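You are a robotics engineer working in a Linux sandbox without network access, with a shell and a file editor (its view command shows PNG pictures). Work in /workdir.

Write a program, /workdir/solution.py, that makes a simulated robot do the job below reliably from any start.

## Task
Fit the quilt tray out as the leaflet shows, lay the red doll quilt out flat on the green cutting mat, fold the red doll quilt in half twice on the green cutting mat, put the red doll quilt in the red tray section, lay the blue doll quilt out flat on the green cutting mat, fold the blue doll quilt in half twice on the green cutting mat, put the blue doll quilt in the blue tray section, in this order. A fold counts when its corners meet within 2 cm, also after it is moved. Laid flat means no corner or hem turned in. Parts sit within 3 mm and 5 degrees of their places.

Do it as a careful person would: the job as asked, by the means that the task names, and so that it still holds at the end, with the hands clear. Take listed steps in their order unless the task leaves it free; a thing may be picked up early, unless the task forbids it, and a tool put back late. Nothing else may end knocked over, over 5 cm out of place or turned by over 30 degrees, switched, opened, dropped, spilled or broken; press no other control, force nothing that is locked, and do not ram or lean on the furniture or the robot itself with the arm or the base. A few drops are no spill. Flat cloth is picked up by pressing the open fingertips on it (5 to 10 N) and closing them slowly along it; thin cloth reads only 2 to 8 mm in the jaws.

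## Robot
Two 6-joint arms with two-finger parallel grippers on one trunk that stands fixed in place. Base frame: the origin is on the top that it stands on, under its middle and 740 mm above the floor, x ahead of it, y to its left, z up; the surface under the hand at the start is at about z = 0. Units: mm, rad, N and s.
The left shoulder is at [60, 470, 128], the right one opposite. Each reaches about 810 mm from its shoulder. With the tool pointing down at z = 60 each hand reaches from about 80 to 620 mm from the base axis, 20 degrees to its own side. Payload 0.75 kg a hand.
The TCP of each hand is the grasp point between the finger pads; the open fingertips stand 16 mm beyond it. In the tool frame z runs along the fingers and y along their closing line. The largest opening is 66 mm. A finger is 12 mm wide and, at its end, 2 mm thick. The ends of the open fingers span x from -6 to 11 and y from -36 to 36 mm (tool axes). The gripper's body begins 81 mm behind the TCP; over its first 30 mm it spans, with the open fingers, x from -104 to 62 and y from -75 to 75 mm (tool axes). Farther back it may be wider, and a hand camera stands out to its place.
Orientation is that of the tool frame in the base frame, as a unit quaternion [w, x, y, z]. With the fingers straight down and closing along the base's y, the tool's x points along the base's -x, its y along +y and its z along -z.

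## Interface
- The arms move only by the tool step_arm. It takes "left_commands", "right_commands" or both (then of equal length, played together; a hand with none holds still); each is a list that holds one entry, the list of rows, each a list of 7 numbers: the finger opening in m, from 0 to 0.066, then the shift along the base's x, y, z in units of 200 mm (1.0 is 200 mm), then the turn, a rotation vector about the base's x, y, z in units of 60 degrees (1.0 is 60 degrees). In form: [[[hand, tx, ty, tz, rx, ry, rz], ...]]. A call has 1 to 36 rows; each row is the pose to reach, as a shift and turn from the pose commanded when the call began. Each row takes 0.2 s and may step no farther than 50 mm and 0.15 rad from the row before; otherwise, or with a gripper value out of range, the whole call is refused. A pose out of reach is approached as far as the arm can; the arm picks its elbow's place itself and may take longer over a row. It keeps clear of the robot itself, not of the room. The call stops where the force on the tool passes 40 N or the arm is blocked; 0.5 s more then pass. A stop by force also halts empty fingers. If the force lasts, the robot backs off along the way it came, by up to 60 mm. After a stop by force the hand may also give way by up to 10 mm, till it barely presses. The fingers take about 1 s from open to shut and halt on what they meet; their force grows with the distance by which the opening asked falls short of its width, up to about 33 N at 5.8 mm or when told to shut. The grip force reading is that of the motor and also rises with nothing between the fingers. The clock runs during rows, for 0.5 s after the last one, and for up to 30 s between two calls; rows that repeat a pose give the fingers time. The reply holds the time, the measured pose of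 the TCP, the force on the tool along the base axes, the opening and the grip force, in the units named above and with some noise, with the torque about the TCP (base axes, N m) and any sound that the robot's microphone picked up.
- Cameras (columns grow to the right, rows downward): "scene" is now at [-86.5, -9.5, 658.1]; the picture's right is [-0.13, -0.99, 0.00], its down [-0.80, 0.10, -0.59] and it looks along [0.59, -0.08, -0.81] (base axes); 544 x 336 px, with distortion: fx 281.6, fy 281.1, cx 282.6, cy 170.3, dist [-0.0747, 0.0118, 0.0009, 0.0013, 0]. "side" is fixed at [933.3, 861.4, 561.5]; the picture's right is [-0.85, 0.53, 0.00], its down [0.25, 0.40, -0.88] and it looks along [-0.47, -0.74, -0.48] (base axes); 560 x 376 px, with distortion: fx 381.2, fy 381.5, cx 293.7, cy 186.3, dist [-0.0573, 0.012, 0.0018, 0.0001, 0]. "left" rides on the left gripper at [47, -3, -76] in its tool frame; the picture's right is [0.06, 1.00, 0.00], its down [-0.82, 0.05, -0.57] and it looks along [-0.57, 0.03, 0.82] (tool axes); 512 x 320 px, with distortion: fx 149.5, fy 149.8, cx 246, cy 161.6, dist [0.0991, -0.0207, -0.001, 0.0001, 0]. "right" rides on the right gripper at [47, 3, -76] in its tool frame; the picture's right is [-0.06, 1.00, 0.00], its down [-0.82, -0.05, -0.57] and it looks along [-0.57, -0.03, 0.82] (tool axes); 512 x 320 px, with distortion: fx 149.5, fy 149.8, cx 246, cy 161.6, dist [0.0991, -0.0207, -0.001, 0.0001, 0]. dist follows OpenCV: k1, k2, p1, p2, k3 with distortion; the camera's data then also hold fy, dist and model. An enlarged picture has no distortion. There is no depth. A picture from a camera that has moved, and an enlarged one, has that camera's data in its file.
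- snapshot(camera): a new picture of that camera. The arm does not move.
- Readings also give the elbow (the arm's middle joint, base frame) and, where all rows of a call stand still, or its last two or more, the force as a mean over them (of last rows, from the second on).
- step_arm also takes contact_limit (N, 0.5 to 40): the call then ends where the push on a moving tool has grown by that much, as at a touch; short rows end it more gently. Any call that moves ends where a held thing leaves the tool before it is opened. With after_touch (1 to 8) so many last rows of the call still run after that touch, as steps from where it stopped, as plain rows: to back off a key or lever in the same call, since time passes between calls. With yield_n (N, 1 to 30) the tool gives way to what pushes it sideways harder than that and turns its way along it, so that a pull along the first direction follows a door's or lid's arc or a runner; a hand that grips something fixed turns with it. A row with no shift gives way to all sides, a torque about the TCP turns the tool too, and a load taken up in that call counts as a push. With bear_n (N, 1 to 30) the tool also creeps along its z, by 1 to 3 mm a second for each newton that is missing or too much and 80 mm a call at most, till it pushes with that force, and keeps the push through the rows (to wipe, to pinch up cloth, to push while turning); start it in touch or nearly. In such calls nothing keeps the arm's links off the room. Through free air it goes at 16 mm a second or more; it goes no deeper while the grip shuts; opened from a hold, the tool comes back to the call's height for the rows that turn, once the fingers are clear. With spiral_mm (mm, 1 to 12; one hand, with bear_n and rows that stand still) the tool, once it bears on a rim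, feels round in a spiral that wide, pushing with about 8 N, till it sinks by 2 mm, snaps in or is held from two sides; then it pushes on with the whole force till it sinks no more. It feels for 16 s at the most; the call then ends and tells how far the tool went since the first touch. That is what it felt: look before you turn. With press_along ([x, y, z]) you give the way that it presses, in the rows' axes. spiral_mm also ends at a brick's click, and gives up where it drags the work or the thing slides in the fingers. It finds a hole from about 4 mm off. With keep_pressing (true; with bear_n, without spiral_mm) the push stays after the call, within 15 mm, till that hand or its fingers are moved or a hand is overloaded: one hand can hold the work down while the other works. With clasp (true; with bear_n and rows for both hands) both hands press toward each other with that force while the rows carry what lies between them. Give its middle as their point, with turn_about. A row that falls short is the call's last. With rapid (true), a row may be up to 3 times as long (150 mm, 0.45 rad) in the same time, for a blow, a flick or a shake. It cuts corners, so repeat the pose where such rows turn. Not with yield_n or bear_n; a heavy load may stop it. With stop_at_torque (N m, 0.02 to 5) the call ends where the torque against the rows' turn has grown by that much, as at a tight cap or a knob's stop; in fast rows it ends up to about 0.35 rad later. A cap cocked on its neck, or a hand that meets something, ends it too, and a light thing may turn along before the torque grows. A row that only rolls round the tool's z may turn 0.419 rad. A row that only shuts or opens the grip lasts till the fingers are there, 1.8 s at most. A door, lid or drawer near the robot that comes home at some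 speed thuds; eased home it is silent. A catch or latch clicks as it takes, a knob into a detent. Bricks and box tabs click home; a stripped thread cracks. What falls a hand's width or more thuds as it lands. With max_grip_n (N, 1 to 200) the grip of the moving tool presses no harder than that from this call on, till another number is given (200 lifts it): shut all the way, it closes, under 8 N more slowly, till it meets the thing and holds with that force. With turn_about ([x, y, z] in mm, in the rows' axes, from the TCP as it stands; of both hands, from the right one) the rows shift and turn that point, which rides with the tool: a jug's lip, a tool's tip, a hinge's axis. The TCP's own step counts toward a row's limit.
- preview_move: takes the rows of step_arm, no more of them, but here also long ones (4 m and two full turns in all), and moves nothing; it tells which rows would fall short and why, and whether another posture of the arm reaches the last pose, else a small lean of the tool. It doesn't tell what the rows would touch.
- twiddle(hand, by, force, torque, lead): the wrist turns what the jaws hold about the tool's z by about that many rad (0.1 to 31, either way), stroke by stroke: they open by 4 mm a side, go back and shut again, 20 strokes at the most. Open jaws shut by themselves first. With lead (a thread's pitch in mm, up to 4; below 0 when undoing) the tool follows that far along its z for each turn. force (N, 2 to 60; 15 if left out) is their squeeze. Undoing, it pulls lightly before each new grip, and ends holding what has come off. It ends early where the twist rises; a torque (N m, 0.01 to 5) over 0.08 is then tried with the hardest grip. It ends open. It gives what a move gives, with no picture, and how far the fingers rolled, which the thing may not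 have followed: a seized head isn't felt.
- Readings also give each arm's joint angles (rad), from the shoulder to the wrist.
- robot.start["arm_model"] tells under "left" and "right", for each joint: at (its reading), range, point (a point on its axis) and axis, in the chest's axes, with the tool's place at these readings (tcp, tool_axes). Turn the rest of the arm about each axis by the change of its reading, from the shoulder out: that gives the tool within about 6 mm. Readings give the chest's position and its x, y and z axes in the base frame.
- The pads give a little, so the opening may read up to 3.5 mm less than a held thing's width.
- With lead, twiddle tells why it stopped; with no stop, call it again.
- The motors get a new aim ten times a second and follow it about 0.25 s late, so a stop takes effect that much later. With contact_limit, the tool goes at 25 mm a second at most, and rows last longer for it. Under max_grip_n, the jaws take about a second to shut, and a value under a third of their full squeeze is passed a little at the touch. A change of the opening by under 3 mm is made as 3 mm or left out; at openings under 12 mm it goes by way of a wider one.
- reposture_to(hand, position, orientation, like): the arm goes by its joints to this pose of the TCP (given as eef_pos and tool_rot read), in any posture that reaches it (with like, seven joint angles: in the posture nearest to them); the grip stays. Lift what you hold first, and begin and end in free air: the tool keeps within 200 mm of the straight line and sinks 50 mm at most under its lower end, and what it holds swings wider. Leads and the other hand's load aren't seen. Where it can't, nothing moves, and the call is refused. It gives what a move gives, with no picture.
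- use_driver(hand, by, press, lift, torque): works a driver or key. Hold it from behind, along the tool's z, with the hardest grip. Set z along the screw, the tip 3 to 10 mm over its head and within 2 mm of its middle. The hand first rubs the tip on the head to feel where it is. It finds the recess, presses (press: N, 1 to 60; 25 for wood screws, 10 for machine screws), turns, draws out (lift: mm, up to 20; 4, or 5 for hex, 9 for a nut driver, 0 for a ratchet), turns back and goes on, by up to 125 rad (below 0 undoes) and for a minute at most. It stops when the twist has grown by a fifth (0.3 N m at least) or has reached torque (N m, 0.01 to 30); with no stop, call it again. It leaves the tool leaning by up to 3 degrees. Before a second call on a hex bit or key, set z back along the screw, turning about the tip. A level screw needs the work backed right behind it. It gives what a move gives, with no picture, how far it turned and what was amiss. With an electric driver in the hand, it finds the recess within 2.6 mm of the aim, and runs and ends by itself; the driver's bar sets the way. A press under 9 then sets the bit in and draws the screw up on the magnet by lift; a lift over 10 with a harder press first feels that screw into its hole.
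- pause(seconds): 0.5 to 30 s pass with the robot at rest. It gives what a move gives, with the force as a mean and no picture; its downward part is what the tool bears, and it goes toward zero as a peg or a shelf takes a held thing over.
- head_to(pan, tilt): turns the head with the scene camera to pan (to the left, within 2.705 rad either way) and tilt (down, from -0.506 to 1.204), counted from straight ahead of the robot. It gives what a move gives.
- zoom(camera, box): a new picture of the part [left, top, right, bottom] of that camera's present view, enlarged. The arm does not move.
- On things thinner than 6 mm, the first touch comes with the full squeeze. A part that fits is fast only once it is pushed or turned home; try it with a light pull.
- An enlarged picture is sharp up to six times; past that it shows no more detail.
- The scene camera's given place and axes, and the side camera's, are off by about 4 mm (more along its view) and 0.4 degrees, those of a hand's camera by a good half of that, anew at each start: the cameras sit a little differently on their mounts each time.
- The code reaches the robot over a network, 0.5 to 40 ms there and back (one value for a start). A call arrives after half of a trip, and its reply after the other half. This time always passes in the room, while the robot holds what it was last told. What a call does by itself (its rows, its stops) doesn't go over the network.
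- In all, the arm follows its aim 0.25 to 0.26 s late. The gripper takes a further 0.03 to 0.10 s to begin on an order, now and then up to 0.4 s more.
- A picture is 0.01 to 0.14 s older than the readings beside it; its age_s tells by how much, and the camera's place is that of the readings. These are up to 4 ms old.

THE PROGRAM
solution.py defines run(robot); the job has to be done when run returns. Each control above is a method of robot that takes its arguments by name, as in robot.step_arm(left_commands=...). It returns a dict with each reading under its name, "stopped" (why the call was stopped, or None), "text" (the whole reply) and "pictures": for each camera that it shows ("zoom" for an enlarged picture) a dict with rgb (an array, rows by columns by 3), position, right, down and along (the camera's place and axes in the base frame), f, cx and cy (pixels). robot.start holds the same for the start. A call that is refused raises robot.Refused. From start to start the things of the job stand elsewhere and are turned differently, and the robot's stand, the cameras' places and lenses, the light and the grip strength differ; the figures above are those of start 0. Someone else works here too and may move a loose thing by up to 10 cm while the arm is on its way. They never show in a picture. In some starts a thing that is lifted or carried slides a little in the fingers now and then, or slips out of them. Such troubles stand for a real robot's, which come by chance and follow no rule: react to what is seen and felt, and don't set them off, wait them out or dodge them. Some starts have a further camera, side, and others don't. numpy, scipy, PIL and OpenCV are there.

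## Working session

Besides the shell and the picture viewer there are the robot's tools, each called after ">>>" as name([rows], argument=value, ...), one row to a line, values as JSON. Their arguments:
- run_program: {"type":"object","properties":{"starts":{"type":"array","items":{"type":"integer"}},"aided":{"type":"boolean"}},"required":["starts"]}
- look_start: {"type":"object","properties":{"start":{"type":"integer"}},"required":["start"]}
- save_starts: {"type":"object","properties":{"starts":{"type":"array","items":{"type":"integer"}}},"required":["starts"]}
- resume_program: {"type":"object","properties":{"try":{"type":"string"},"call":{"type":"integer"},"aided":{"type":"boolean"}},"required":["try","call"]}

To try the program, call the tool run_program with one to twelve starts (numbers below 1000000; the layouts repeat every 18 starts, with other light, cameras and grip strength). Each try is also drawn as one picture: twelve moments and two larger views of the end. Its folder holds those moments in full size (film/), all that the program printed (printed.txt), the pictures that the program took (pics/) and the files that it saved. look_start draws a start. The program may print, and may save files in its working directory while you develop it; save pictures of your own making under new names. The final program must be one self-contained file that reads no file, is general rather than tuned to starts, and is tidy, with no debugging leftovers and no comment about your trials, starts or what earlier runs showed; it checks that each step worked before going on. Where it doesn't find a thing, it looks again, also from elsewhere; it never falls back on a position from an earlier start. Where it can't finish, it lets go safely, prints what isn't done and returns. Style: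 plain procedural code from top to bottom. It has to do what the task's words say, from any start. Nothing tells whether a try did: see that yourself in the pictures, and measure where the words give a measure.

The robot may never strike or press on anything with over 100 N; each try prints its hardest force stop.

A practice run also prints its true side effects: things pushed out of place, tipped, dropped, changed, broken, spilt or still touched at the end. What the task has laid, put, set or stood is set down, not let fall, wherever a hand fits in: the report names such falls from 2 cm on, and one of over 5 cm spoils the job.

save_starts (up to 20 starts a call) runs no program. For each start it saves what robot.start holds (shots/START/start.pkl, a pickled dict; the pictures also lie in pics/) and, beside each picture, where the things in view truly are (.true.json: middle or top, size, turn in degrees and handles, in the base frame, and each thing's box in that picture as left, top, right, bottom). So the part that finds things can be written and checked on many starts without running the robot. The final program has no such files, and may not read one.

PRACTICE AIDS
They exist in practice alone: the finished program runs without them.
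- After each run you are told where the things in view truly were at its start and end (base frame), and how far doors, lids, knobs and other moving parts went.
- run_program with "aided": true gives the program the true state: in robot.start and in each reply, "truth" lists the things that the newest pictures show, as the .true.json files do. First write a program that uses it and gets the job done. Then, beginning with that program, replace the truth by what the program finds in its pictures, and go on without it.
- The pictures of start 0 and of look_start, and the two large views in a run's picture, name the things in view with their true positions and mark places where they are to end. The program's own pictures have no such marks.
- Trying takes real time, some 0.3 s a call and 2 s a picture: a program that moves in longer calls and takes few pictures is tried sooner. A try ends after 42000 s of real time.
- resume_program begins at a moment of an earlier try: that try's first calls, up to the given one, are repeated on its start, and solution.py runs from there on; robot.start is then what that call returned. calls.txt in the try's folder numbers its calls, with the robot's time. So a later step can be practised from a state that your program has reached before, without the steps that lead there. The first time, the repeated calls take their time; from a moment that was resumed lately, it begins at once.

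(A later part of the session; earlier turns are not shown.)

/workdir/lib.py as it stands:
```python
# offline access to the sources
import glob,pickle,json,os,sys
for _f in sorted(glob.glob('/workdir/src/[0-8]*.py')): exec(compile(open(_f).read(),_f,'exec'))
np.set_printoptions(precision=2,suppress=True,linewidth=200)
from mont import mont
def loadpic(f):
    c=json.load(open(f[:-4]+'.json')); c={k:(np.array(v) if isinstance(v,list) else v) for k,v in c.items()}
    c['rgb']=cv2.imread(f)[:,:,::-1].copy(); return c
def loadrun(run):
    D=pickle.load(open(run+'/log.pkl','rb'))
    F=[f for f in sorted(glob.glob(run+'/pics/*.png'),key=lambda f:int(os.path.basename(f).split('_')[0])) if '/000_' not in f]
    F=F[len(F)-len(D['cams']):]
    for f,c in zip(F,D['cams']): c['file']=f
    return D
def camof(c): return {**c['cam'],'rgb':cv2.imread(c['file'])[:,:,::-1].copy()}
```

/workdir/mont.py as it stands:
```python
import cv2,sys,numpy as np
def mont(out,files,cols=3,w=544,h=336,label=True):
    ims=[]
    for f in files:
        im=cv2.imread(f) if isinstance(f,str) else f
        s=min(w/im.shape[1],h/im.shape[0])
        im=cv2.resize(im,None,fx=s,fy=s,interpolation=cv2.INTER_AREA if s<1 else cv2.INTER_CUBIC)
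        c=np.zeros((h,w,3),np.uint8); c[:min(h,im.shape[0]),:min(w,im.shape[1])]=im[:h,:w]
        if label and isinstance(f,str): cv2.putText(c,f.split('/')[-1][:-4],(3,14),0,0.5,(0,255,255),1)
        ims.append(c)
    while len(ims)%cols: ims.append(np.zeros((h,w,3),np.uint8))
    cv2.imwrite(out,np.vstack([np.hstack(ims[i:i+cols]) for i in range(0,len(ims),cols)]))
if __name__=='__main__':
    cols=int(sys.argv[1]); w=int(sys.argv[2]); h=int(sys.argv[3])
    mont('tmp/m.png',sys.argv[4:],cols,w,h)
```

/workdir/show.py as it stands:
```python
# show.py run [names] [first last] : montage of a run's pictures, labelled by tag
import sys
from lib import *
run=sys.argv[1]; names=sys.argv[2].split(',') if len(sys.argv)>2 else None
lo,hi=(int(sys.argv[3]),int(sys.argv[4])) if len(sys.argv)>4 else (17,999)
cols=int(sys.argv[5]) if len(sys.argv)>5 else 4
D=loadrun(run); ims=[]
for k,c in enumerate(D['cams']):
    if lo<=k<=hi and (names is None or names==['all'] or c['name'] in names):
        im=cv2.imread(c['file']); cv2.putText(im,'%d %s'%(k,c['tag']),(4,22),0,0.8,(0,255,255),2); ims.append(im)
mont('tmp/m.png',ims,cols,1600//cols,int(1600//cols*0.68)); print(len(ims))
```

```bash
cd /workdir; sed -n 1066,1100p runs/056_start57/log.txt | cut -c1-200; python3 show.py runs/056_start57 all 129 142 4; python3 -c "
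from lib import *
D=loadrun('runs/056_start57')
for k in range(132,141): print(k,[ (t['centre'],t['yaw'],t['tilt']) for t in D['cams'][k]['truth'] if t['name'] in('lavender block',)])"
```

```text
[244 327s] push_home ... lavender block 0.0 0
[245 333s]   move right (367.3 -426.4 48.7 | 89.2 0.3 -18.6) err (2.6 -1.3 8.6 | 0.0 1.0 0.0) F [3.6, 2.4, 5.1] gap 31.4 stopped in row 25 (right hand): the force on the tool changed by as much as was
[246 335s]   move right (369.9 -427.6 77.7 | 89.2 1.3 -18.6) err (-1.2 0.8 -0.0 | -0.1 0.2 0.6) F [0.4, 0.5, -5.6] gap 31.4 
[246 335s] push_home -> False
[247 338s]   move right (335.5 -149.8 23.9 | 89.5 -0.1 -18.6) err (-1.2 -3.8 -3.2 | 0.3 0.1 -0.7) F [0.4, -0.1, 1.9] gap 31.4 
[248 340s]   move right (335.5 -149.8 3.9 | 89.5 -0.1 -18.6) err (0.3 -2.0 3.3 | -0.0 -0.2 -0.5) F [4.2, 5.5, 1.2] gap 31.4 stopped in row 6 (right hand): the force on the tool changed by as much as w
[249 342s]   hold right {'bear_n': 8, 'press_along': [0, 0, -1]} (336.0 -151.6 7.0 | 89.1 -0.1 -18.8) F [-1.0, -0.6, 9.6] gap 31.4 27.4 
[250 343s]   hold right {} (336.0 -152.1 2.6 | 89.0 -0.0 -18.8) F [1.0, 1.5, 1.9] gap 54.1 0.1 
[251 345s]   move right (336.0 -152.1 104.0 | 89.0 -0.0 -18.8) err (1.3 2.3 -0.4 | 0.5 -0.0 0.0) F [1.0, 1.9, -5.0] gap 54.1 
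[251 345s] take ... lavender block
[252 347s]   move right (340.3 -150.4 46.0 | 90.3 0.0 0.0) err (-1.6 -2.2 0.9 | -0.6 -0.0 -0.1) F [0.7, 0.6, 4.2] gap 50.2 
[253 347s]   pic 133 right
[253 347s]     fit r26 1 q 0.31 [339.1 -153.4 -0.3 | yaw 89.8 tilt 0.0 -0.0] moved (-3.0 1.3 -0.3 | -0.0 -0.0 -0.5)
[253 347s] take -> None
[254 351s]   move right (250.0 -490.0 200.0 | 0.0 0.0 0.0) err (0.8 4.6 8.8 | 0.2 0.8 -0.9) F [3.7, 0.4, 1.4] gap 50.2 
[254 351s] find_part ... lavender block
[255 351s]   pic 134 scene
[255 351s]     fit r26 1 q 0.80 [330.3 -151.5 7.6 | yaw 88.9 tilt -0.0 0.0] moved (-0.2 -0.7 -0.4 | 0.0 0.0 -0.5)
[255 351s] find_part -> [330.3 -151.5 7.6 | yaw 88.9 tilt -0.0 0.0]
[255 351s] take ... lavender block
[256 355s]   move right (330.3 -151.5 53.6 | 88.9 0.0 0.0) err (-0.2 -3.9 -6.8 | -0.2 -0.5 -0.7) F [0.4, 0.5, 3.2] gap 50.2 
[257 355s]   pic 135 right
[257 355s]     fit r26 1 q 0.07 [330.2 -152.6 7.4 | yaw 88.3 tilt -0.0 0.0] moved (-1.1 0.1 -0.1 | 0.0 -0.0 -0.6)
[257 355s] take -> None
[258 359s]   move right (250.0 -490.0 200.0 | 0.0 0.0 0.0) err (0.8 3.5 4.6 | 0.5 0.2 -0.7) F [1.3, -0.5, -2.5] gap 50.2 
[258 359s] find_part ... lavender block
[259 359s]   pic 136 scene
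[259 359s]     fit r26 1 q 0.83 [419.4 -178.3 7.8 | yaw 95.9 tilt 0.0 0.0] moved (-0.5 -0.3 -0.2 | 0.0 -0.0 -1.0)
[259 359s] find_part -> [419.4 -178.3 7.8 | yaw 95.9 tilt 0.0 0.0]
[259 359s] take ... lavender block
[260 364s]   move right (419.4 -178.3 53.8 | 95.9 0.0 0.0) err (-1.8 -3.9 -4.9 | -0.6 -0.6 -0.3) F [0.1, -0.4, 3.3] gap 50.2 
[261 364s]   pic 137 right
[261 364s]     fit r26 1 q 0.05 [420.1 -177.5 7.9 | yaw 96.4 tilt 0.0 0.0] moved (0.7 -0.8 0.1 | 0.0 0.0 0.5)
[261 364s] take -> None
[262 368s]   move right (250.0 -490.0 200.0 | 0.0 0.0 0.0) err (-0.3 3.7 4.7 | 0.5 0.3 -0.5) F [4.7, 0.2, 3.0] gap 50.2 
13
132 [([367.0, -411.0, 91.0], 0.0, 15)]
133 [([335.0, -148.0, 16.0], -1.0, 0)]
134 [([335.0, -148.0, 16.0], -1.0, 0)]
135 [([421.0, -173.0, 16.0], 5.0, 0)]
136 [([426.0, -175.0, 16.0], 5.0, 0)]
137 [([426.0, -175.0, 16.0], 5.0, 0)]
138 [([426.0, -175.0, 16.0], 5.0, 0)]
139 [([426.0, -175.0, 16.0], 5.0, 0)]
140 [([426.0, -175.0, 16.0], 5.0, 0)]
```

View /workdir/tmp/m.png

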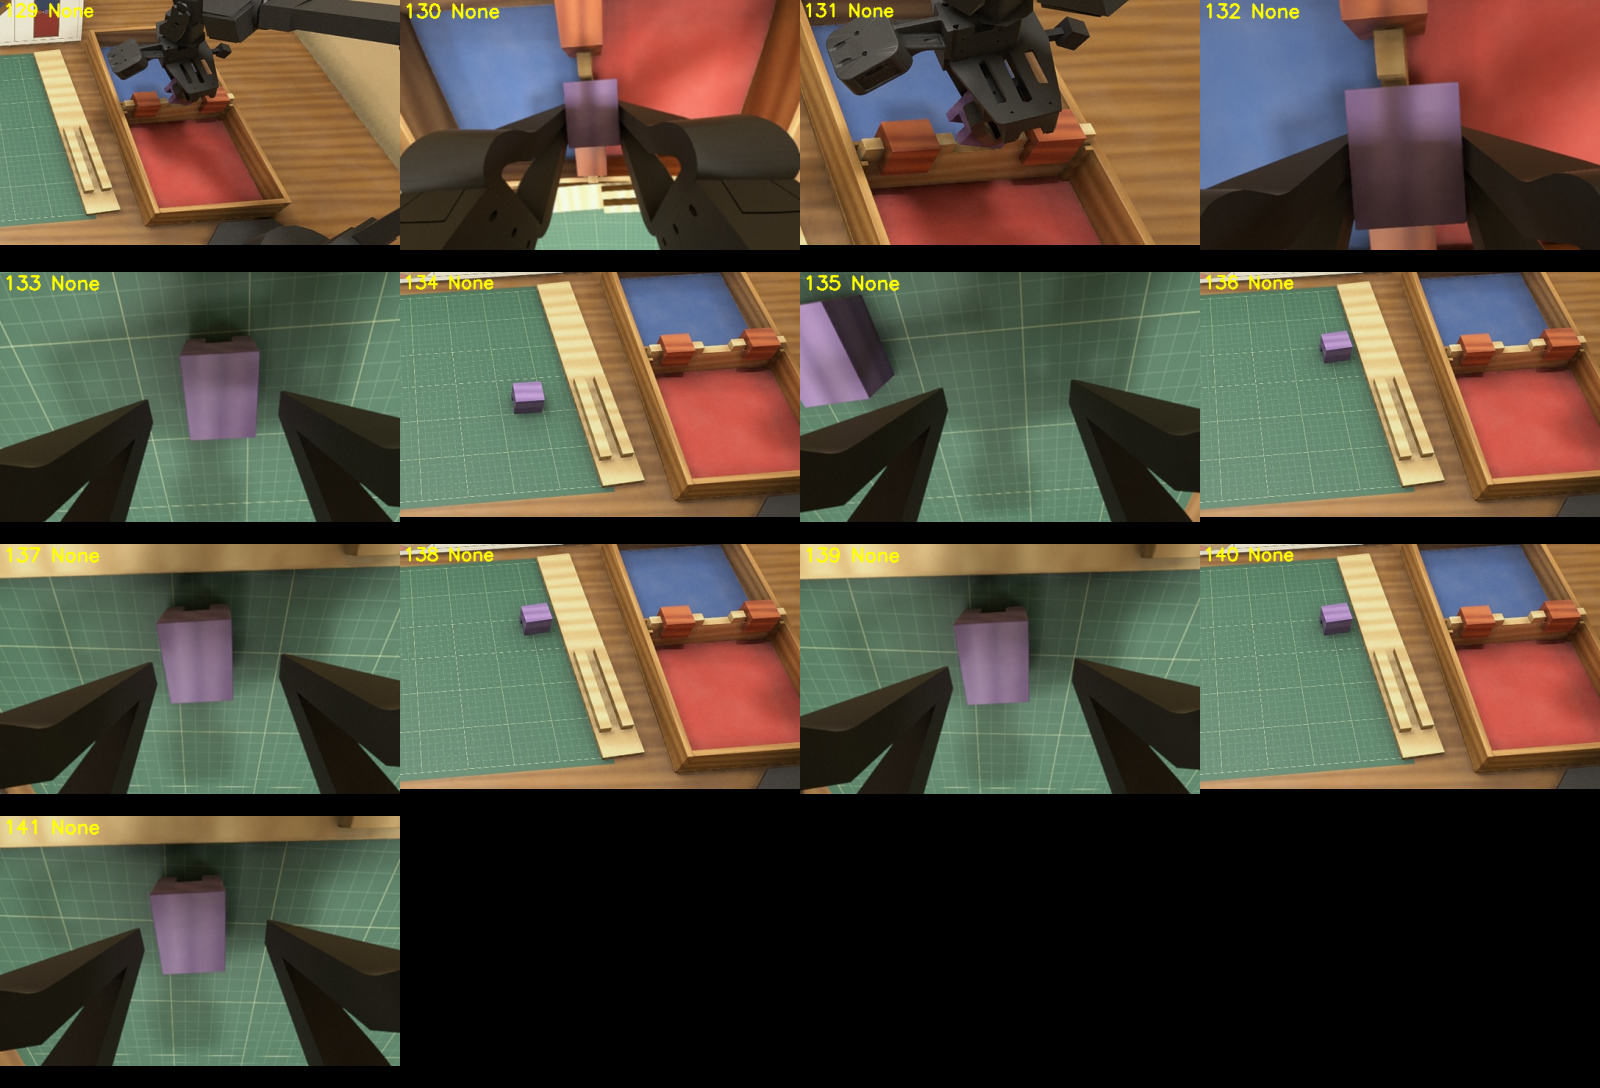

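```bash
cd /workdir; grep -nE "divider|scene to hand|fixed_things|find_tray|fit_edges|note_tray|tray_in_scene|seat_of" src/[5-9]*.py; cat src/60_flatten.py
```

```text
src/60_flatten.py:274:    find_tray()
src/80_stow.py:60:        find_tray()
src/80_stow.py:73:    find_tray()

# ---------------------------------------------------------------- holding cloth

BITE, INSET = 26.0, 20.0
GRIPPER_BODY = np.array([(x, y, z) for x in (-104, 62) for y in (-75, 75) for z in (-97, -140)], float)


def biting(pose, inward, opening, rise):
    """The pose whose inner fingertip is at a pose's place, and higher than the outer one by a rise."""
    lean = np.arcsin(rise / max(opening, 11 + 1.3 * rise))
    return pose + np.r_[-inward * opening / 2 * np.cos(lean), opening / 2 * np.sin(lean), 0, inward * lean]


def press_on(poses, force, check=True):
    """Brings hands down on a quilt and presses; with check, only if the quilt is still where it was seen."""
    move({hand: [raised(where(hand), max(0, 100 - where(hand)[2])), raised(pose, 100), raised(pose, 35)]
          for hand, pose in poses.items()})
    if check and quilt_has_moved():
        return False
    move({hand: raised(pose, 9) for hand, pose in poses.items()}, step=12, rest=1)
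    hold_still(poses, rows=7, bear_n=force, press_along=DOWN)
    return True


def shut_along(ways, openings):
    """Shuts the fingers through openings while the hands go through as many poses."""
    commands = {hand + "_commands": [[[width / 1000, *row[1:]] for width, row in zip(openings[1:], rows_along(hand, way))]]
                for hand, way in ways.items()}
    state["opening"].update({hand: 0.0 for hand in ways})
    if call("step_arm", **commands)["stopped"] or max(gap(hand) for hand in ways) > 18:
        hold_still(ways)


def press_open(grasps, opening, rise, force):
    """Presses the open fingertips on cloth; tells whether it was still there.

    A grasp is the pose of the shut fingers and the way into the cloth. The finger on that
    side will stay in its place; with no such way, both fingers move.
    """
    starts = {hand: biting(*grasp, opening, rise) for hand, grasp in grasps.items()}
    state["opening"].update({hand: opening for hand in grasps})
    there = press_on(starts, force)
    state["landed"] = {hand: where(hand) - starts[hand] for hand in grasps}
    return there


def close_on(grasps, opening, rise):
    openings = np.r_[np.linspace(opening, 0, int(opening / 6) + 1), 0]
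    shut_along({hand: [biting(*grasp, width, rise) + state["landed"][hand] for width in openings]
                for hand, grasp in grasps.items()}, openings)


def pinch(grasps, opening, press=5.0):
    """Picks flat cloth up; gives the hands that hold some."""
    if not press_open(grasps, opening, 0.0, press):
        return []
    close_on(grasps, opening, 0.0)
    return holding(grasps)


def holding(hands):
    return [hand for hand in hands if gap(hand) > THINNEST]


def draw_back(hands):
    move({hand: where(hand) - np.r_[60 * tool_axes(where(hand))[:, 2], 0, 0, 0] for hand in hands}, step=15)


def let_go(hands, opening=24.0):
    """Opens the fingers a little and draws them out backward."""
    grip(hands, opening, rows=2)
    draw_back(hands)


def beside(hand, tip, other):
    """A grasp pose that closes about square to the line to the other hand and keeps clear of it; or None."""
    line = bearing(other - tip)
    line = outward(hand, tip) + wrap(line - outward(hand, tip))
    choices = [(lean, twist) for lean in np.arange(0, 0.8, 0.04) for twist in np.arange(-0.75, 0.8, 0.15)]
    for lean, twist in sorted(choices, key=lambda choice: choice[0] + 2 * abs(choice[1])):
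        pose = np.r_[tip, 0, line + twist, heading(line + twist) * lean]
        bulk = ((GRIPPER_BODY @ tool_axes(pose).T)[:, :2] @ heading(line)).max()
        if wrist_distance(hand, pose) < WRIST_REACH and bulk < np.linalg.norm(other - tip) / 2 - 12:
            return pose
    return None


def hem_grasps(left, right, inward):
    """The two hands' grasps at the ends of a hem, or None where they can't get there."""
    along = unit(left - right)
    tips = {"left": left - INSET * along + BITE * inward, "right": right + INSET * along + BITE * inward}
    grasps = {}
    for hand, other in zip(HANDS, HANDS[::-1]):
        pose = beside(hand, tips[hand], tips[other])
        if pose is None:
            return None
        closing = heading(pose[3] + np.pi / 2)
        grasps[hand] = pose, closing * np.sign(closing @ inward)
    return grasps


def facing(left, right, height, tilt=0.0):
    """The poses of hands that hold a hem between two points; tilt leans them away from the robot."""
    line, poses = bearing(left - right), {}
    inward = np.clip((245 - np.linalg.norm(left - right)) / 230, 0, 0.75)
    for hand, tip, yaw in (("left", left, line - np.pi), ("right", right, line)):
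        poses[hand] = np.r_[tip, height, yaw, heading(yaw) * inward + tilt * heading(line - np.pi / 2)]
    return poses


def carry(stations, **options):
    return move({hand: [poses[hand] for poses in stations] for hand in HANDS}, **options)


def span():
    return np.linalg.norm(where("left")[:3] - where("right")[:3])


# ---------------------------------------------------------------- laying a quilt out flat

def stretch():
    """Takes the hands apart until the hem between them is straight."""
    widest = LONG_SIDE - 2 * INSET
    while span() < widest - 6:
        before, along = span(), np.r_[unit(where("left")[:3] - where("right")[:3]), 0, 0, 0]
        stride = min(10, (widest - before) / 2)
        stopped = move({hand: where(hand) + SIDE[hand] * stride * along for hand in HANDS}, step=5)
        if stopped or span() - before < 0.9 * stride:
            move({hand: where(hand) - SIDE[hand] * 6 * along for hand in HANDS}, step=5)
            return


def lift_hem(held):
    """Tells whether both hands lift a hem; where only one does, it lays the quilt down again."""
    move({hand: raised(where(hand), 70) for hand in HANDS}, step=20)
    empty = [hand for hand in HANDS if hand not in holding(held)]
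    if empty:
        let_go(empty, WIDE_OPEN)
        park(empty)
    if len(empty) == 1:
        draw_out(HANDS[1 - HANDS.index(empty[0])])
    return not empty


def lay_by_hem(grasps):
    """Hangs a quilt from both hands and draws it out on the mat toward the robot."""
    if not lift_hem(pinch(grasps, BITE + 12)):
        return
    mat_x, middle = state["mat"][0], state["mat"][1] + 28

    def station(x, z, tilt=0.4):
        return facing(np.array([x, middle + width / 2]), np.array([x, middle - width / 2]), z, tilt)

    width = min(span(), LONG_SIDE - 2 * INSET)
    carry([station(mat_x + 50, 250, 0.2), station(mat_x + 110, 330)])
    stretch()
    width = min(span(), LONG_SIDE - 2 * INSET)
    far = mat_x + 165
    if width > SHORT_SIDE - 2 * INSET - 14:
        depth = SHORT_SIDE if width > (SHORT_SIDE + LONG_SIDE) / 2 - 2 * INSET else LONG_SIDE
        drop, near = depth - BITE - 2, mat_x - 162 + BITE
        carry([station(far, drop + 25)], rest=3)
        way = [(far, drop + 18), (far - 40, drop - 8), (far - 110, drop - 30)]
    else:
        drop, near = SHORT_SIDE - BITE, mat_x - MAT_HALF
        carry([station(far, 350)], rest=3)
        way = [(far - 55, drop), (far - 130, drop - 30)]
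    way += [(far + share * (near - far), z) for share, z in ((0.63, 0.72 * drop), (0.85, 0.4 * drop), (0.96, 30), (1, 12))]
    carry([station(x, z) for x, z in way], step=25, rest=1)
    state["let go at"] = np.array([near, middle])
    let_go(HANDS)


def draw_out(hand):
    """Hangs a quilt from one hand and draws it out slantwise, so that a corner trails."""
    far, near = ((110, -45), (-190, 240)) if hand == "left" else ((110, 70), (-190, -60))
    far, near = state["mat"][:2] + far, state["mat"][:2] + near
    yaw = where(hand)[3] + outward(hand, far) - outward(hand, where(hand))
    lifted = reaching(hand, at_height(where(hand), max(where(hand)[2], 240)), where(hand)[3])
    move({hand: [lifted, reaching(hand, at_height(far, 395), yaw, 0.5, reach=FULL_REACH)]}, rest=3)
    way = ((0.1, 350), (0.3, 290), (0.6, 200), (0.85, 100), (0.96, 35), (1, 14))
    move({hand: [reaching(hand, at_height(far + share * (near - far), z), yaw, 0.45, reach=FULL_REACH)
                 for share, z in way]}, step=28, rest=1)
    state["let go at"] = near
    let_go([hand], 40.0)


def outline_tips(outline):
    """The outline's sharp outer corners: their indices, and for every point how square it turns there."""
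    before, after = outline - np.roll(outline, 14, 0), np.roll(outline, -14, 0) - outline
    turn = wrap(np.arctan2(*after.T[::-1]) - np.arctan2(*before.T[::-1]))
    tips = np.flatnonzero((turn > 0.7) & (turn == ndimage.maximum_filter1d(turn, 25, mode="wrap")))
    return tips, np.exp(-((turn - 1.5) / 0.5) ** 2)


def hem_end(outline, tips, start, way):
    """Where the outline, followed from a tip, meets the next tip or stops being about straight."""
    order = (start + way * np.arange(min(len(outline) // 2, 175))) % len(outline)
    points, end = outline[order], start
    for count in range(15, len(order)):
        normal = turned(unit(points[count] - points[2]), np.pi / 2)
        if abs((points[2:count] - points[2]) @ normal).max() < 4 + 0.09 * count:
            end = order[count]
            if end in tips:
                break
    return end


def freshness(point):
    """Low near the places where the quilt was last held or where a grasp has come to nothing."""
    tried = sum(np.exp(-(np.linalg.norm(point - place) / 40) ** 2) for place in state["tried"])
    return np.linalg.norm(point - state.get("let go at", point)) / 300 - 0.6 * tried


def best_hem(outline):
    """The grasps for the likeliest hem that runs from a true corner, roughly across the robot; or None."""
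    tips, square = outline_tips(outline)
    best = (-np.inf, None)
    for tip in tips[square[tips] > 0.3]:
        for way in (1, -1):
            end = hem_end(outline, tips, tip, way)
            chord = (outline[end] - outline[tip]) * way
            length = np.linalg.norm(chord)
            if not 150 < length < LONG_SIDE + 20 or abs(chord[1]) < 0.55 * length:
                continue
            left, right = sorted((outline[tip], outline[end]), key=lambda point: -point[1])
            grasps = hem_grasps(left, right, turned(unit(chord), np.pi / 2))
            score = length / 200 + 0.5 * (square[tip] + square[end]) + 2 * freshness((left + right) / 2)
            if grasps and score > best[0]:
                best = (score, grasps)
    return best[1]


def lay_by_corner(outline):
    """Picks a quilt up by its likeliest corner and draws it out."""
    tips, square = outline_tips(outline)
    choices = []
    for index in [*tips, *range(0, len(outline), 25)]:
        around = outline[(index + np.array([-14, 14])) % len(outline)]
        point = outline[index] + 28 * turned(unit(around[1] - around[0]), np.pi / 2)
        for hand in HANDS:
            pose = reaching(hand, at_height(point, 0), outward(hand, point))
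            score = square[index] + freshness(point) - np.hypot(*pose[4:]) + 0.3 * SIDE[hand] - point[0] / 600
            choices.append((score, hand, pose))
    _, hand, pose = max(choices, key=lambda choice: choice[0])
    state["tried"].append(pose[:2])
    if pinch({hand: (pose, np.zeros(2))}, 48.0, press=6.0):
        move({hand: raised(where(hand), 70)}, step=20)
    if holding([hand]):
        draw_out(hand)
    else:
        let_go([hand], WIDE_OPEN)


def flat_corners(outline):
    """The corners of a quilt that lies flat and all on the mat, or None."""
    corners = four_corners(outline)
    sides = np.sort(side_lengths(corners).reshape(2, 2).min(0))
    flat = sides[0] > SHORT_SIDE - 7 and sides[1] > LONG_SIDE - 8 and roughness(outline, corners) < 9
    return corners if flat and abs(on_mat(corners)).max() < MAT_HALF - 2 else None


def tray_dyes(cells, z):
    """Where fabric shows on a level grid of points in the tray's axes."""
    points = placed(state["tray"], at_height(cells, z))
    camera = zoom("scene", points.reshape(-1, 3))
    smooth = cv2.GaussianBlur(camera["rgb"].astype(np.float32), (0, 0), 0.8)
    return dyes(tones(sample(smooth, project(camera, points))) - camera["mat colour"])


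def quilt_at_tray(colour):
    """A point on a quilt in or behind the tray, with room for the fingers; or None."""
    park()
    find_tray()
    cells = np.stack(np.mgrid[-210:280:2.0, -320:100:2.0], -1)
    seen, (along, across) = tray_dyes(cells, 30.0), np.moveaxis(cells, -1, 0)
    printed = ndimage.binary_opening(seen["cream"] & ~seen["blue"] & (abs(along - 12) > 48))
    printed &= ndimage.binary_dilation(seen[colour], iterations=3)
    free = (abs(abs(along) - 105) < 45) & (abs(across) < 55) | (across < -150) | (along > 245)
    density = ndimage.gaussian_filter(printed.astype(float), 12) * free
    if density.max() < 0.012:
        return None
    return placed(state["tray"], at_height(cells.reshape(-1, 2)[np.argmax(density)], 55.0))


def fetch_from_tray(colour):
    """Takes a quilt that lies in or behind the tray back to the mat; tells whether one was seen there."""
    point = quilt_at_tray(colour)
    if point is None:
        return False
    state["opening"]["right"] = 48.0
    press_on({"right": reaching("right", point, outward("right", point))}, 6.0, check=False)
    hold_still(["right"], rows=20, bear_n=6.0, press_along=DOWN)
    shut_along({"right": [where("right")] * 9}, np.linspace(48, 0, 9))
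    move({"right": reaching("right", at_height(where("right"), 390), where("right")[3], reach=FULL_REACH)}, step=20)
    if holding(["right"]):
        draw_out("right")
    else:
        grip(["right"], WIDE_OPEN)
    return True


def seek_quilt(colour):
    """A quilt's outline on the table; where it isn't seen, it is sought at the tray and with the head turned."""
    outline = quilt_outline(colour)
    for _ in range(3):
        if outline is None and fetch_from_tray(colour):
            outline = quilt_outline(colour)
    pan, tilt = state["readings"]["head pan, tilt"]
    for turn in (0.3, -0.3):
        if outline is None:
            turn_head(pan + turn, tilt)
            outline = quilt_outline(colour)
            turn_head(pan, tilt)
    if outline is None:
        raise Unfinished(f"the {colour} quilt was not found")
    return outline


def lay_flat(colour):
    """Lays a quilt out flat on the mat; gives its corners."""
    state["tried"] = []
    for _ in range(30):
        outline = seek_quilt(colour)
        corners = flat_corners(outline)
        if corners is not None:
            return corners
        grasps = best_hem(outline)
        if grasps:
            lay_by_hem(grasps)
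        else:
            lay_by_corner(outline)
    raise Unfinished(f"the {colour} quilt could not be laid flat")
```

```bash
cd /workdir; cat src/50_see_cloth.py src/70_fold.py src/80_stow.py src/90_main.py
```

```text
# ---------------------------------------------------------------- seeing the quilts

CELL, PRINT_CELL = 1.5, 0.5
SHORT_SIDE, LONG_SIDE, LAYER = 275.0, 298.0, 7.0
CORNER_PATCH, MIDDLE_PATCH = (2, 62), (-45, 45)


def table_limits():
    return state["mat"][:2] + [-290, -340], state["mat"][:2] + [420, 580]


def table_cells():
    low, high = table_limits()
    return np.stack(np.meshgrid(np.arange(low[0], high[0], CELL), np.arange(low[1], high[1], CELL), indexing="ij"), -1)


def filled(points):
    """The table's cells inside the hull of plane points."""
    mask = np.zeros(table_cells().shape[:2], np.uint8)
    corners = np.round((points - table_limits()[0]) / CELL).astype(np.int32)[:, ::-1]
    return cv2.fillConvexPoly(mask, cv2.convexHull(np.ascontiguousarray(corners)), 1) > 0


def dyes(tone):
    """Where tones are those of red fabric, of blue fabric and of the cream print on both."""
    magenta, warm, bright = np.moveaxis(tone, -1, 0)
    return {"red": (magenta > 0.65) & (warm > 0.55),
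            "blue": (magenta > 0.3) & (warm < -0.05) & (bright > -1.3),
            "cream": (magenta > 0.15) & (warm - 0.6 * bright < 0.3) & (bright > -0.5)}


def fabrics(camera):
    """The table's tones, where they may be fabric of any kind, and where surely red or blue fabric."""
    smooth = cv2.GaussianBlur(from_above(camera, *table_limits(), 0.0, CELL).astype(np.float32), (0, 0), 0.8)
    tone = tones(smooth) - camera["mat colour"]
    dyed = dyes(tone)
    covered = (tone[..., 0] > 0.27) & (tone[..., 2] > -0.9) & (abs(on_mat(table_cells())).max(-1) < MAT_HALF - 5)
    return tone, dyed.pop("cream") | dyed["red"] | dyed["blue"] | covered, dyed


def quilt_mask(camera, colour):
    """The table's cells behind a quilt; whatever looks as it did in the backdrop is left out."""
    tone, fabric, dyed = fabrics(camera)
    if "fixtures" in state:
        fabric &= ~(state["fixtures"] & (abs(tone - state["backdrop"]).max(-1) < 0.2))
    tray = extent(TRAY, state["tray"], 4)
    fabric &= ~filled(on_plane(camera["position"], tray - camera["position"]))
    fabric = ndimage.binary_opening(ndimage.binary_closing(fabric, iterations=2), iterations=3) & fabric
    dyed = {name: ndimage.binary_opening(mask & fabric, iterations=2) for name, mask in dyed.items()}
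    away = {name: ndimage.distance_transform_edt(~mask) * CELL if mask.any() else np.inf for name, mask in dyed.items()}
    own = fabric & (away[colour] <= np.minimum(np.minimum(away["red"], away["blue"]), 70))
    labels, count = ndimage.label(ndimage.binary_fill_holes(ndimage.binary_closing(own, iterations=3)))
    votes = np.bincount(labels[dyed[colour]], minlength=count + 1)
    votes[0] = votes[labels[-8]] = 0
    return (labels == np.argmax(votes)) & (votes.max() * CELL ** 2 > 1500)


def table_view():
    return zoom("scene", at_height(np.array(np.meshgrid(*np.transpose(table_limits()))).T.reshape(-1, 2), 0.0))


def note_backdrop():
    """Records what on the table looks like fabric, but is no quilt."""
    camera = table_view()
    state["backdrop"], fabric, _ = fabrics(camera)
    quilts = ndimage.binary_dilation(quilt_mask(camera, "red") | quilt_mask(camera, "blue"), iterations=3)
    state["fixtures"] = ndimage.binary_dilation(fabric & ~quilts, iterations=3) & ~quilts


def outline_of(camera, mask, thickness):
    """The outline of a slab that hides those cells: anticlockwise, in steps of 2 mm."""
    shrink = 1 - thickness / camera["position"][2]
    foot = (camera["position"][:2] - table_limits()[0]) / CELL * (1 - shrink)
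    top = cv2.warpAffine(mask.astype(np.float32), np.c_[np.eye(2) * shrink, foot[::-1]], mask.shape[::-1]) > 0.5
    slab = mask & top if (mask & top).sum() > 500 else mask
    contours, _ = cv2.findContours(slab.astype(np.uint8), cv2.RETR_EXTERNAL, cv2.CHAIN_APPROX_NONE)
    points = max(contours, key=len)[:, 0, ::-1] * CELL + table_limits()[0]
    points = ndimage.gaussian_filter1d(points, 1.0, axis=0, mode="wrap")
    points = points if cv2.contourArea(points.astype(np.float32), oriented=True) > 0 else points[::-1]
    way = np.r_[0, np.cumsum(np.linalg.norm(np.diff(points, axis=0), axis=1))]
    return np.stack([np.interp(np.arange(0, way[-1], 2.0), way, column) for column in points.T], 1)


def quilt_outline(colour, thickness=LAYER):
    """Looks for a quilt on the mat, then all over the table; gives its outline, or None."""
    park()
    view = square_around(state["mat"] + [-10, 25, 0], MAT_HALF + 45)
    camera = zoom("scene", view)
    mask = quilt_mask(camera, colour)
    if not mask.any() or (ndimage.binary_dilation(mask, iterations=3) & ~filled(view[:, :2])).any():
        camera = table_view()
        mask = quilt_mask(camera, colour)
    state["last look"] = camera, colour, mask
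    return outline_of(camera, mask, thickness) if mask.any() else None


def quilt_has_moved():
    """Whether the quilt that was last looked at shows somewhere else now; the hands may hide some of it."""
    before, colour, mask = state["last look"]
    camera = zoom("scene", square_around(table_cells()[mask].mean(0), 230))
    known = ndimage.binary_dilation(mask | fabrics(before)[2][colour] | state["fixtures"], iterations=5)
    new = ndimage.binary_opening(quilt_mask(camera, colour) & fabrics(camera)[2][colour] & ~known, iterations=2)
    return new.sum() * CELL ** 2 > 400


def line_through(points):
    """A point on the straight line that fits points, and its direction, which is theirs."""
    fit = cv2.fitLine(points.astype(np.float32), cv2.DIST_HUBER, 1.0, 0.01, 0.01)[:, 0].astype(float)
    return fit[2:], fit[:2] * np.sign(fit[:2] @ (points[-1] - points[0]))


def crossing(first, second):
    return first[0] + first[1] * np.linalg.lstsq(np.c_[first[1], -second[1]], second[0] - first[0], rcond=None)[0][0]


def four_corners(outline):
    """The corners of the four-sided figure that fits an outline, anticlockwise from the near right one."""
    middle, _, angle = cv2.minAreaRect(outline.astype(np.float32))
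    own = turned(outline - middle, -wrap(np.radians(angle), np.pi / 2))
    ends = [np.argmax(own @ way) for way in ((-1, -1), (1, -1), (1, 1), (-1, 1))]
    sides = [np.roll(outline, -start, 0)[:max((end - start) % len(outline), 12)] for start, end in loop(ends)]
    lines = [line_through(side[len(side) // 12:-(len(side) // 12)]) for side in sides]
    return np.array([crossing(lines[index - 1], lines[index]) for index in range(4)])


def side_lengths(corners):
    return np.linalg.norm(np.roll(corners, -1, 0) - corners, axis=1)


def roughness(outline, corners):
    """How far an outline and a figure's sides part at the most."""
    sides = np.vstack([np.linspace(start, end, 150) for start, end in loop(list(corners))])
    apart = np.linalg.norm(outline[:, None] - sides, axis=2)
    return max(apart.min(0).max(), apart.min(1).max())


def axes_of(corners):
    """The ways from a quilt's near edge to its far one, and from its right edge to its left one."""
    near_right, far_right, far_left, near_left = corners
    away = unit(far_right + far_left - near_right - near_left)
    return np.array([away, turned(away, np.pi / 2)])


def print_at(camera, place, axes, z, reach):
    """The fine print and stitching on a level square, which reaches from and to so far along two axes from a place."""
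    steps = np.arange(*reach, PRINT_CELL)
    places = place + np.stack(np.meshgrid(steps, steps, indexing="ij"), -1) @ axes
    light = np.log(sample(camera["rgb"][..., 1].astype(np.float32), project(camera, at_height(places, z))) + 20)
    fine = cv2.GaussianBlur(light, (0, 0), 0.7 / PRINT_CELL) - cv2.GaussianBlur(light, (0, 0), 3.0 / PRINT_CELL)
    return np.tanh(fine / 0.08)


def find_print(camera, known, guess, axes, z, reach):
    """Where the place of a known print lies now, near a guess; None if that print isn't on top there."""
    best, margin = (0.3, None), 28
    for turn in np.linspace(-0.2, 0.2, 17):
        around = print_at(camera, guess, turned(axes, turn), z, np.add(reach, (-margin, margin)))
        match = cv2.matchTemplate(around, known, cv2.TM_CCOEFF_NORMED)
        if match.max() > best[0]:
            shift = np.array(np.unravel_index(match.argmax(), match.shape)) * PRINT_CELL - margin
            best = (match.max(), guess + shift @ turned(axes, turn))
    return best[1]


def corner_view(corner, hems):
    park()
    return zoom("scene", square_around(corner + np.mean(CORNER_PATCH) * hems.sum(0), 68, 2 * LAYER))


def corner_print(corner, hems):
    """The print beside a flat quilt's corner, from which the hems run those ways."""
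    return print_at(corner_view(corner, hems), corner, hems, LAYER, CORNER_PATCH)


def corner_offset(known, lower, hems, z):
    """How far a corner with a known print lies from the one under it, along its hems; endless if it isn't seen."""
    upper = find_print(corner_view(lower, hems), known, lower, hems, z, CORNER_PATCH)
    return np.full(2, np.inf) if upper is None else hems @ (upper - lower)

# ---------------------------------------------------------------- folding

HEM_BITE, HEM_INSET, END_BITE, END_INSET = 40.0, 22.0, 32.0, 60.0
# The fingers stop so far short of the lower hem, since the cloth that they hold unrolls when they let go.
HEM_SHORT = {"left": 38.5, "right": 32.0}
# The upper layer ends up inside the second fold and creeps out at both ends, so it is laid to the right.
CREEP, HEM_ASIDE = {"left": 19.5, "right": 5.5}, 8.0
# The way over of the strip's end: share of the way, and height as a share of it.
ARC = ((0.03, 0.09), (0.12, 0.22), (0.3, 0.35), (0.5, 0.39), (0.7, 0.33), (0.88, 0.19), (0.97, 0.08), (1, 0))
# Where on the mat a quilt of two and of four layers is worked on, and the bearing of its far end there.
WORK_PLACE = {2: ((-22, 46), 0.61), 4: ((-70, 100), np.pi / 2)}


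def lower_corners(colour, guess):
    """The left and right end of a hem that lies on the mat near a guess, while the rest is held up.

    None where it isn't seen whole, as with a corner tucked under.
    """
    hem, away = guess.mean(0), turned(unit(guess[0] - guess[1]), -np.pi / 2)
    camera = zoom("scene", square_around(hem + 40 * away, 190))
    depth = (table_cells() - hem) @ away
    mask = largest(quilt_mask(camera, colour) & (depth < 90))
    if mask.sum() * CELL ** 2 < 6000:
        return None
    outline = outline_of(camera, largest(mask & (depth < np.percentile(depth[mask], 5) + 65)), LAYER)
    ends = turned(four_corners(turned(outline, -bearing(away))), bearing(away))[[3, 0]]
    blunt = np.linalg.norm(outline[:, None] - ends, axis=2).min(0).max()
    wider = np.linalg.norm(ends[0] - ends[1]) - np.linalg.norm(guess[0] - guess[1])
    return ends if max(blunt, abs(wider)) < 10.5 else None


def let_fall_toward(away):
    """Opens both hands while their lower fingers stay in place, and draws them out."""
    commands, openings = {}, np.linspace(0, 36, 8)
    for hand in HANDS:
        closing = tool_axes(where(hand))[:, 1]
        closing = closing * np.sign(closing[:2] @ away)
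        rows = rows_along(hand, [where(hand) + np.r_[closing * width / 2, 0, 0, 0] for width in openings])
        commands[hand + "_commands"] = [[[width / 1000, *row[1:]] for width, row in zip(openings[1:], rows)]]
        state["opening"][hand] = openings[-1]
    call("step_arm", **commands)
    draw_back(HANDS)


def fold_by_hem(colour, corners):
    """Hangs a flat quilt from its near hem, lays its lower half down away from the robot and the upper half back on it.

    Gives the left and right end of the lower hem, or None where that failed.
    """
    (away, leftward), near = axes_of(corners), dict(zip(HANDS, corners[[3, 0]]))
    depth, breadth = side_lengths(corners).reshape(2, 2).mean(0)
    depth, breadth = (SHORT_SIDE, LONG_SIDE) if depth < breadth else (LONG_SIDE, SHORT_SIDE)
    held = pinch({hand: (np.r_[near[hand] + HEM_BITE * away - SIDE[hand] * HEM_INSET * leftward, 0,
                               bearing(-SIDE[hand] * leftward), 0, 0], away) for hand in HANDS}, HEM_BITE + 12)
    insets, width = [(where(hand)[:2] - near[hand]) @ leftward for hand in HANDS], span()
    if not lift_hem(held):
        return None
    drop, half = depth - HEM_BITE - 2, depth / 2 - HEM_BITE - 2
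    hem = state["mat"][:2] + [-85 - depth / 4, 20]

    def station(x, z, tilt):
        return facing(hem + [x, width / 2], hem + [x, -width / 2], z, tilt)

    carry([station(10, 200, 0), station(-7, drop + 25, -0.2)], rest=3)
    way = ((23, drop - 8, -0.3), (85, drop - 30, -0.3), (130, 0.68 * drop, -0.3), (depth / 2 + 18, half + 8, -0.2))
    carry([station(*place) for place in way], step=22)
    guess = hem + np.array([[0, breadth / 2], [0, -breadth / 2]])
    seen = lower_corners(colour, guess)
    lower = guess if seen is None else seen
    leftward = unit(lower[0] - lower[1])
    away = turned(leftward, -np.pi / 2)
    ends = [end + (inset - HEM_ASIDE) * leftward + HEM_SHORT[hand] * away for hand, end, inset in zip(HANDS, lower, insets)]
    way = ((1.0, 0.95, 0), (0.55, 0.8, 0.2), (0.22, 0.55, 0.3), (0.07, 0.3, 0.71))
    carry([facing(*(ends + share * half * away), height * half, tilt) for share, height, tilt in way], step=15)
    for _ in range(2):
        carry([facing(*ends, 20.0, 0.7)], step=5, rest=1)
    kept = len(holding(HANDS)) == 2
    let_fall_toward(away)
    state["let go at"] = hem + depth * away
    return seen if kept else None


def folded_corners(colour, layers):
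    """The corners of a neatly folded quilt's outline, or None; its near end is the one toward the robot's right."""
    outline = quilt_outline(colour, 8 + 4 * layers)
    if outline is None:
        return None
    along = (WORK_PLACE[2][1] + WORK_PLACE[4][1]) / 2
    corners = turned(four_corners(turned(outline, -along)), along)
    depth, width = side_lengths(corners).reshape(2, 2).mean(0)
    least, most = (SHORT_SIDE - 15, LONG_SIDE + 24) if layers == 2 else (120, 178)
    return corners if least < depth < most and 120 < width < 170 and roughness(outline, corners) < 18 else None


def slide(corners, layers, goal, turn):
    """Presses on a folded quilt and slides it over the mat: its middle to a goal, turning on the way."""
    (away, leftward), middle = axes_of(corners), corners.mean(0)
    if layers == 2:
        points = {"left": corners[2] - 55 * away - 42 * leftward, "right": corners[3] + 55 * away - 65 * leftward}
        yaw, height, opening = bearing(away), 8.0, 40.0
    else:
        points, yaw, height, opening = {"left": middle}, bearing(away) - np.pi, 22.0, 60.0

    def pose(hand, share, z):
        place = middle + share * (goal - middle) + turned(points[hand] - middle, share * turn)
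        return reaching(hand, at_height(place, z), yaw + share * turn, reach=578)

    state["opening"].update({hand: opening for hand in points})
    if press_on({hand: pose(hand, 0, height) for hand in points}, 4.0):
        move({hand: [pose(hand, share, where(hand)[2]) for share in np.linspace(0, 1, 9)[1:]] for hand in points},
             step=12, rest=1, bear_n=4.0, press_along=DOWN)
        move({hand: raised(where(hand), 50) for hand in points}, step=15)


def come_down_on(colour, layers, press):
    """Slides a folded quilt to its work place and presses on it there; gives its corners, or None if it isn't neat."""
    place, along = WORK_PLACE[layers]
    for _ in range(6):
        corners = folded_corners(colour, layers)
        if corners is None:
            break
        goal, turn = state["mat"][:2] + place, along - bearing(axes_of(corners)[0])
        if np.linalg.norm(goal - corners.mean(0)) > 20 or abs(turn) > 0.15:
            slide(corners, layers, goal, turn)
        elif press(corners):
            return corners
    return None


def tilted(point, away, tilt):
    """The left hand's pose that closes along a way and tilts along it; it leans aside as its reach needs."""
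    for aside in np.arange(0, 0.9, 0.03):
        pose = np.r_[point, bearing(away) - np.pi / 2, tilt * away + aside * turned(away, -np.pi / 2)]
        if wrist_distance("left", pose) < WRIST_REACH:
            break
    return pose


def end_grasp(corners):
    away, leftward = axes_of(corners)
    scoop = tilted(at_height(corners[2] - END_INSET * leftward - END_BITE * away, 0), away, -0.45)
    return {"left": (scoop + np.r_[0, 0, 0, 0, 0.45 * away], -away)}


def press_far_end(corners):
    return press_open(end_grasp(corners), END_BITE + 15, 10.0, 4.5)


def fold_by_end(colour, corners):
    """Scoops up the once folded quilt's far end, on which the left hand presses, and lays it on the near end.

    Gives the lower corner at the open side, or None where that failed.
    """
    away, leftward = axes_of(corners)
    close_on(end_grasp(corners), END_BITE + 15, 10.0)
    if gap("left") < 3.5:
        let_go(["left"], 40.0)
        return None
    start = where("left")[:3]
    inset = (corners[2] - start[:2]) @ leftward
    short = END_BITE if gap("left") > 5.5 else END_BITE - 11

    def arc(corner):
        end = at_height(corner - inset * leftward + short * away, 27.0)
        return [tilted(start + share * (end - start) + height * np.linalg.norm(end - start) * UP, away,
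                       np.interp(share, (0, 0.3, 1), (-0.45, 0, 0.35))) for share, height in ARC]

    move({"left": arc(corners[3])[:4]}, step=20)
    seen = lower_corners(colour, corners[[3, 0]])
    lower = corners[3] if seen is None else seen[0]
    way = arc(lower)
    move({"left": [*way[4:-1], raised(way[-1], 9)]}, step=20)
    for _ in range(2):
        move({"left": way[-1]}, step=4, rest=1)
    kept = holding(["left"])
    let_go(["left"], 26.0)
    return lower if kept else None


def fold_twice(colour, corners, allowance):
    """Folds a flat quilt in half twice; tells whether its corners came together well enough to bear being moved."""
    away, leftward = axes_of(corners)
    prints = [corner_print(corners[3], np.array([away, -leftward])), corner_print(corners[0], np.array([away, leftward]))]
    far_print = corner_print(corners[2], np.array([-leftward, -away]))
    lower = fold_by_hem(colour, corners)
    if lower is None:
        return False
    leftward = unit(lower[0] - lower[1])
    for hand, known, end in zip(HANDS, prints, lower):
        offset = corner_offset(known, end, np.array([turned(leftward, -np.pi / 2), -SIDE[hand] * leftward]), 2 * LAYER)
        if np.linalg.norm(offset - [0, CREEP[hand]]) > 14 + allowance:
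            return False
    corners = come_down_on(colour, 2, press_far_end)
    lower = None if corners is None else fold_by_end(colour, corners)
    if lower is None:
        return False
    offset = corner_offset(far_print, lower, axes_of(corners) * [[1], [-1]], 3 * LAYER)
    return np.linalg.norm(offset - [3, 0]) < 10 + allowance


# ---------------------------------------------------------------- putting a quilt away

SECTION = {"red": -103.0, "blue": 103.0}
SHOVEL_LEAN, SHOVEL_DEPTH = 1.03, 40.0
# The way in over the tray's left wall: distance from the tray's middle line, height and lean.
WAY_IN = ((137, 240, 0.5), (124, 178, 0.5), (92, 150, 0.55), (58, 118, 0.6), (27, 82, 0.6), (0, 50, 0.58),
          (-24, 30, 0.55), (-38, 22, 0.52))


def hold_down(corners):
    away = axes_of(corners)[0]
    state["opening"]["left"] = 40.0
    return press_on({"left": np.r_[corners[[0, 3]].mean(0) + 86 * away, 24, bearing(away) - np.pi, -0.35 * away]}, 4.0)


def shovelling(tip, inward, opening, lean):
    """The pose whose lower fingertip is at a point, with the hand leaning along its closing line."""
    return np.r_[tip + opening / 2 * np.r_[inward * np.cos(lean), np.sin(lean)], bearing(inward) - np.pi / 2, inward * lean]


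def shovel(edge, inward):
    """Slides the right hand's lower finger under an edge that is held down, and shuts the fingers on it."""
    state["opening"]["right"] = WIDE_OPEN
    start = shovelling(at_height(edge - 14 * inward, -4), inward, WIDE_OPEN, SHOVEL_LEAN)
    press_on({"right": start}, 1.5, check=False)
    tip = at_height(edge + SHOVEL_DEPTH * inward, where("right")[2] - start[2] - 4)
    goal = shovelling(tip, inward, WIDE_OPEN, SHOVEL_LEAN)
    for _ in range(3):
        short = (goal - where("right"))[:2] @ inward
        if short > 3:
            move({"right": where("right") + np.r_[short * inward, 0, 0, 0, 0]}, step=4, rest=1)
    lag, openings = where("right") - goal, np.r_[np.linspace(WIDE_OPEN, 0, 12), 0]
    shut_along({"right": [lag + shovelling(tip + (WIDE_OPEN - opening) / 11 * UP, inward, opening,
                                           np.interp(opening, (0, WIDE_OPEN), (0.85, SHOVEL_LEAN)))
                          for opening in openings]}, openings)


def clamp_open_end(corners):
    """Takes the open end of the folded quilt that the left hand holds down; tells whether that got its four layers."""
    shovel(corners[[0, 3]].mean(0), axes_of(corners)[0])
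    clamped = 9.0 < gap("right") < 13.5
    if not clamped:
        let_go(["right"], 46.0)
    move({"left": raised(where("left"), 60)}, step=15)
    park(["left"])
    return clamped


def draw_into_section(colour, corners):
    """Lifts the clamped quilt and draws it into its section, so that its layers stay taut."""
    (away, leftward), now = axes_of(corners), where("right")
    along = SECTION[colour] + 7 - (now[:2] - corners.mean(0)) @ leftward
    move({"right": [np.r_[now[:2] + ahead * away, z, now[3], lean * away]
                    for ahead, z, lean in ((5, 40, 0.8), (20, 100, 0.6), (30, 160, 0.5), (10, 240, 0.5))]}, step=20)
    for _ in range(4):
        if not holding(["right"]):
            grip(["right"], WIDE_OPEN)
            return
        find_tray()
        tray = state["tray"]
        way = [np.r_[placed(tray, [along, across, z]), yaw_of(tray), lean * tray[:2, 1]] for across, z, lean in WAY_IN]
        if miss("right", way[0]) < 12:
            break
        move({"right": way[0]}, step=20, rest=3)
    move({"right": way[1:]}, step=14, rest=1)
    let_go(["right"], 46.0)


def lies_in_section(colour, known):
    """Whether a quilt's top layer, with its known print, lies flat in its section, and nothing on the walls."""
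    park()
    find_tray()
    tray = state["tray"]
    cells = np.stack(np.mgrid[31:204:4.0, -102:103:4.0], -1)
    walls = (cells[..., 0] == 199) | (abs(cells[..., 1]) == 102)
    on_walls = np.any(list(tray_dyes(cells * [np.sign(SECTION[colour]), 1], 50.0).values()), 0) & walls
    middle = placed(tray, [SECTION[colour], -5, FLOOR + 4 * LAYER])
    camera = zoom("scene", square_around(middle, 110, middle[2]))
    found = find_print(camera, known, middle[:2], np.array([tray[:2, 1], -tray[:2, 0]]), middle[2], MIDDLE_PATCH)
    return found is not None and on_walls.sum() < 4


def put_away(colour):
    """Puts a twice folded quilt in its section and tells whether it lies well; if not, it is left on the table."""
    corners = come_down_on(colour, 4, hold_down)
    if corners is None or not clamp_open_end(corners):
        return False
    known = print_at(state["last look"][0], corners.mean(0), axes_of(corners), 4 * LAYER, MIDDLE_PATCH)
    draw_into_section(colour, corners)
    if lies_in_section(colour, known):
        return True
    for _ in range(3):
        if not fetch_from_tray(colour):
            break
    return False


# ---------------------------------------------------------------- the job

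def fold_and_put_away(colour):
    """Starts afresh from a flat quilt whenever a step comes out badly, and is a little less strict each time."""
    for attempt in range(10):
        if fold_twice(colour, lay_flat(colour), 1.2 * attempt) and put_away(colour):
            return
    raise Unfinished(f"the {colour} quilt did not stay neatly folded")


def let_go_safely():
    """Lowers whatever the hands hold till it rests, lets go of it and takes them clear."""
    held = holding([hand for hand in HANDS if state["opening"][hand] == 0])
    if held:
        move({hand: raised(where(hand), 10 - where(hand)[2]) for hand in held}, step=8, contact_limit=10)
        let_go(held, WIDE_OPEN)
    park()


def run(robot):
    begin(robot)
    to_do = ["fit out the tray", "fold and put away the red quilt", "fold and put away the blue quilt"]
    try:
        calibrate()
        fit_out_tray()
        note_backdrop()
        to_do.pop(0)
        for colour in ("red", "blue"):
            fold_and_put_away(colour)
            to_do.pop(0)
    except (Unfinished, robot.Refused) as trouble:
        print(f"Stopped: {trouble}. Not done: {'; '.join(to_do)}.")
        let_go_safely()
    else:
        print("The tray is fitted out, and both quilts lie folded in their sections.")
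```

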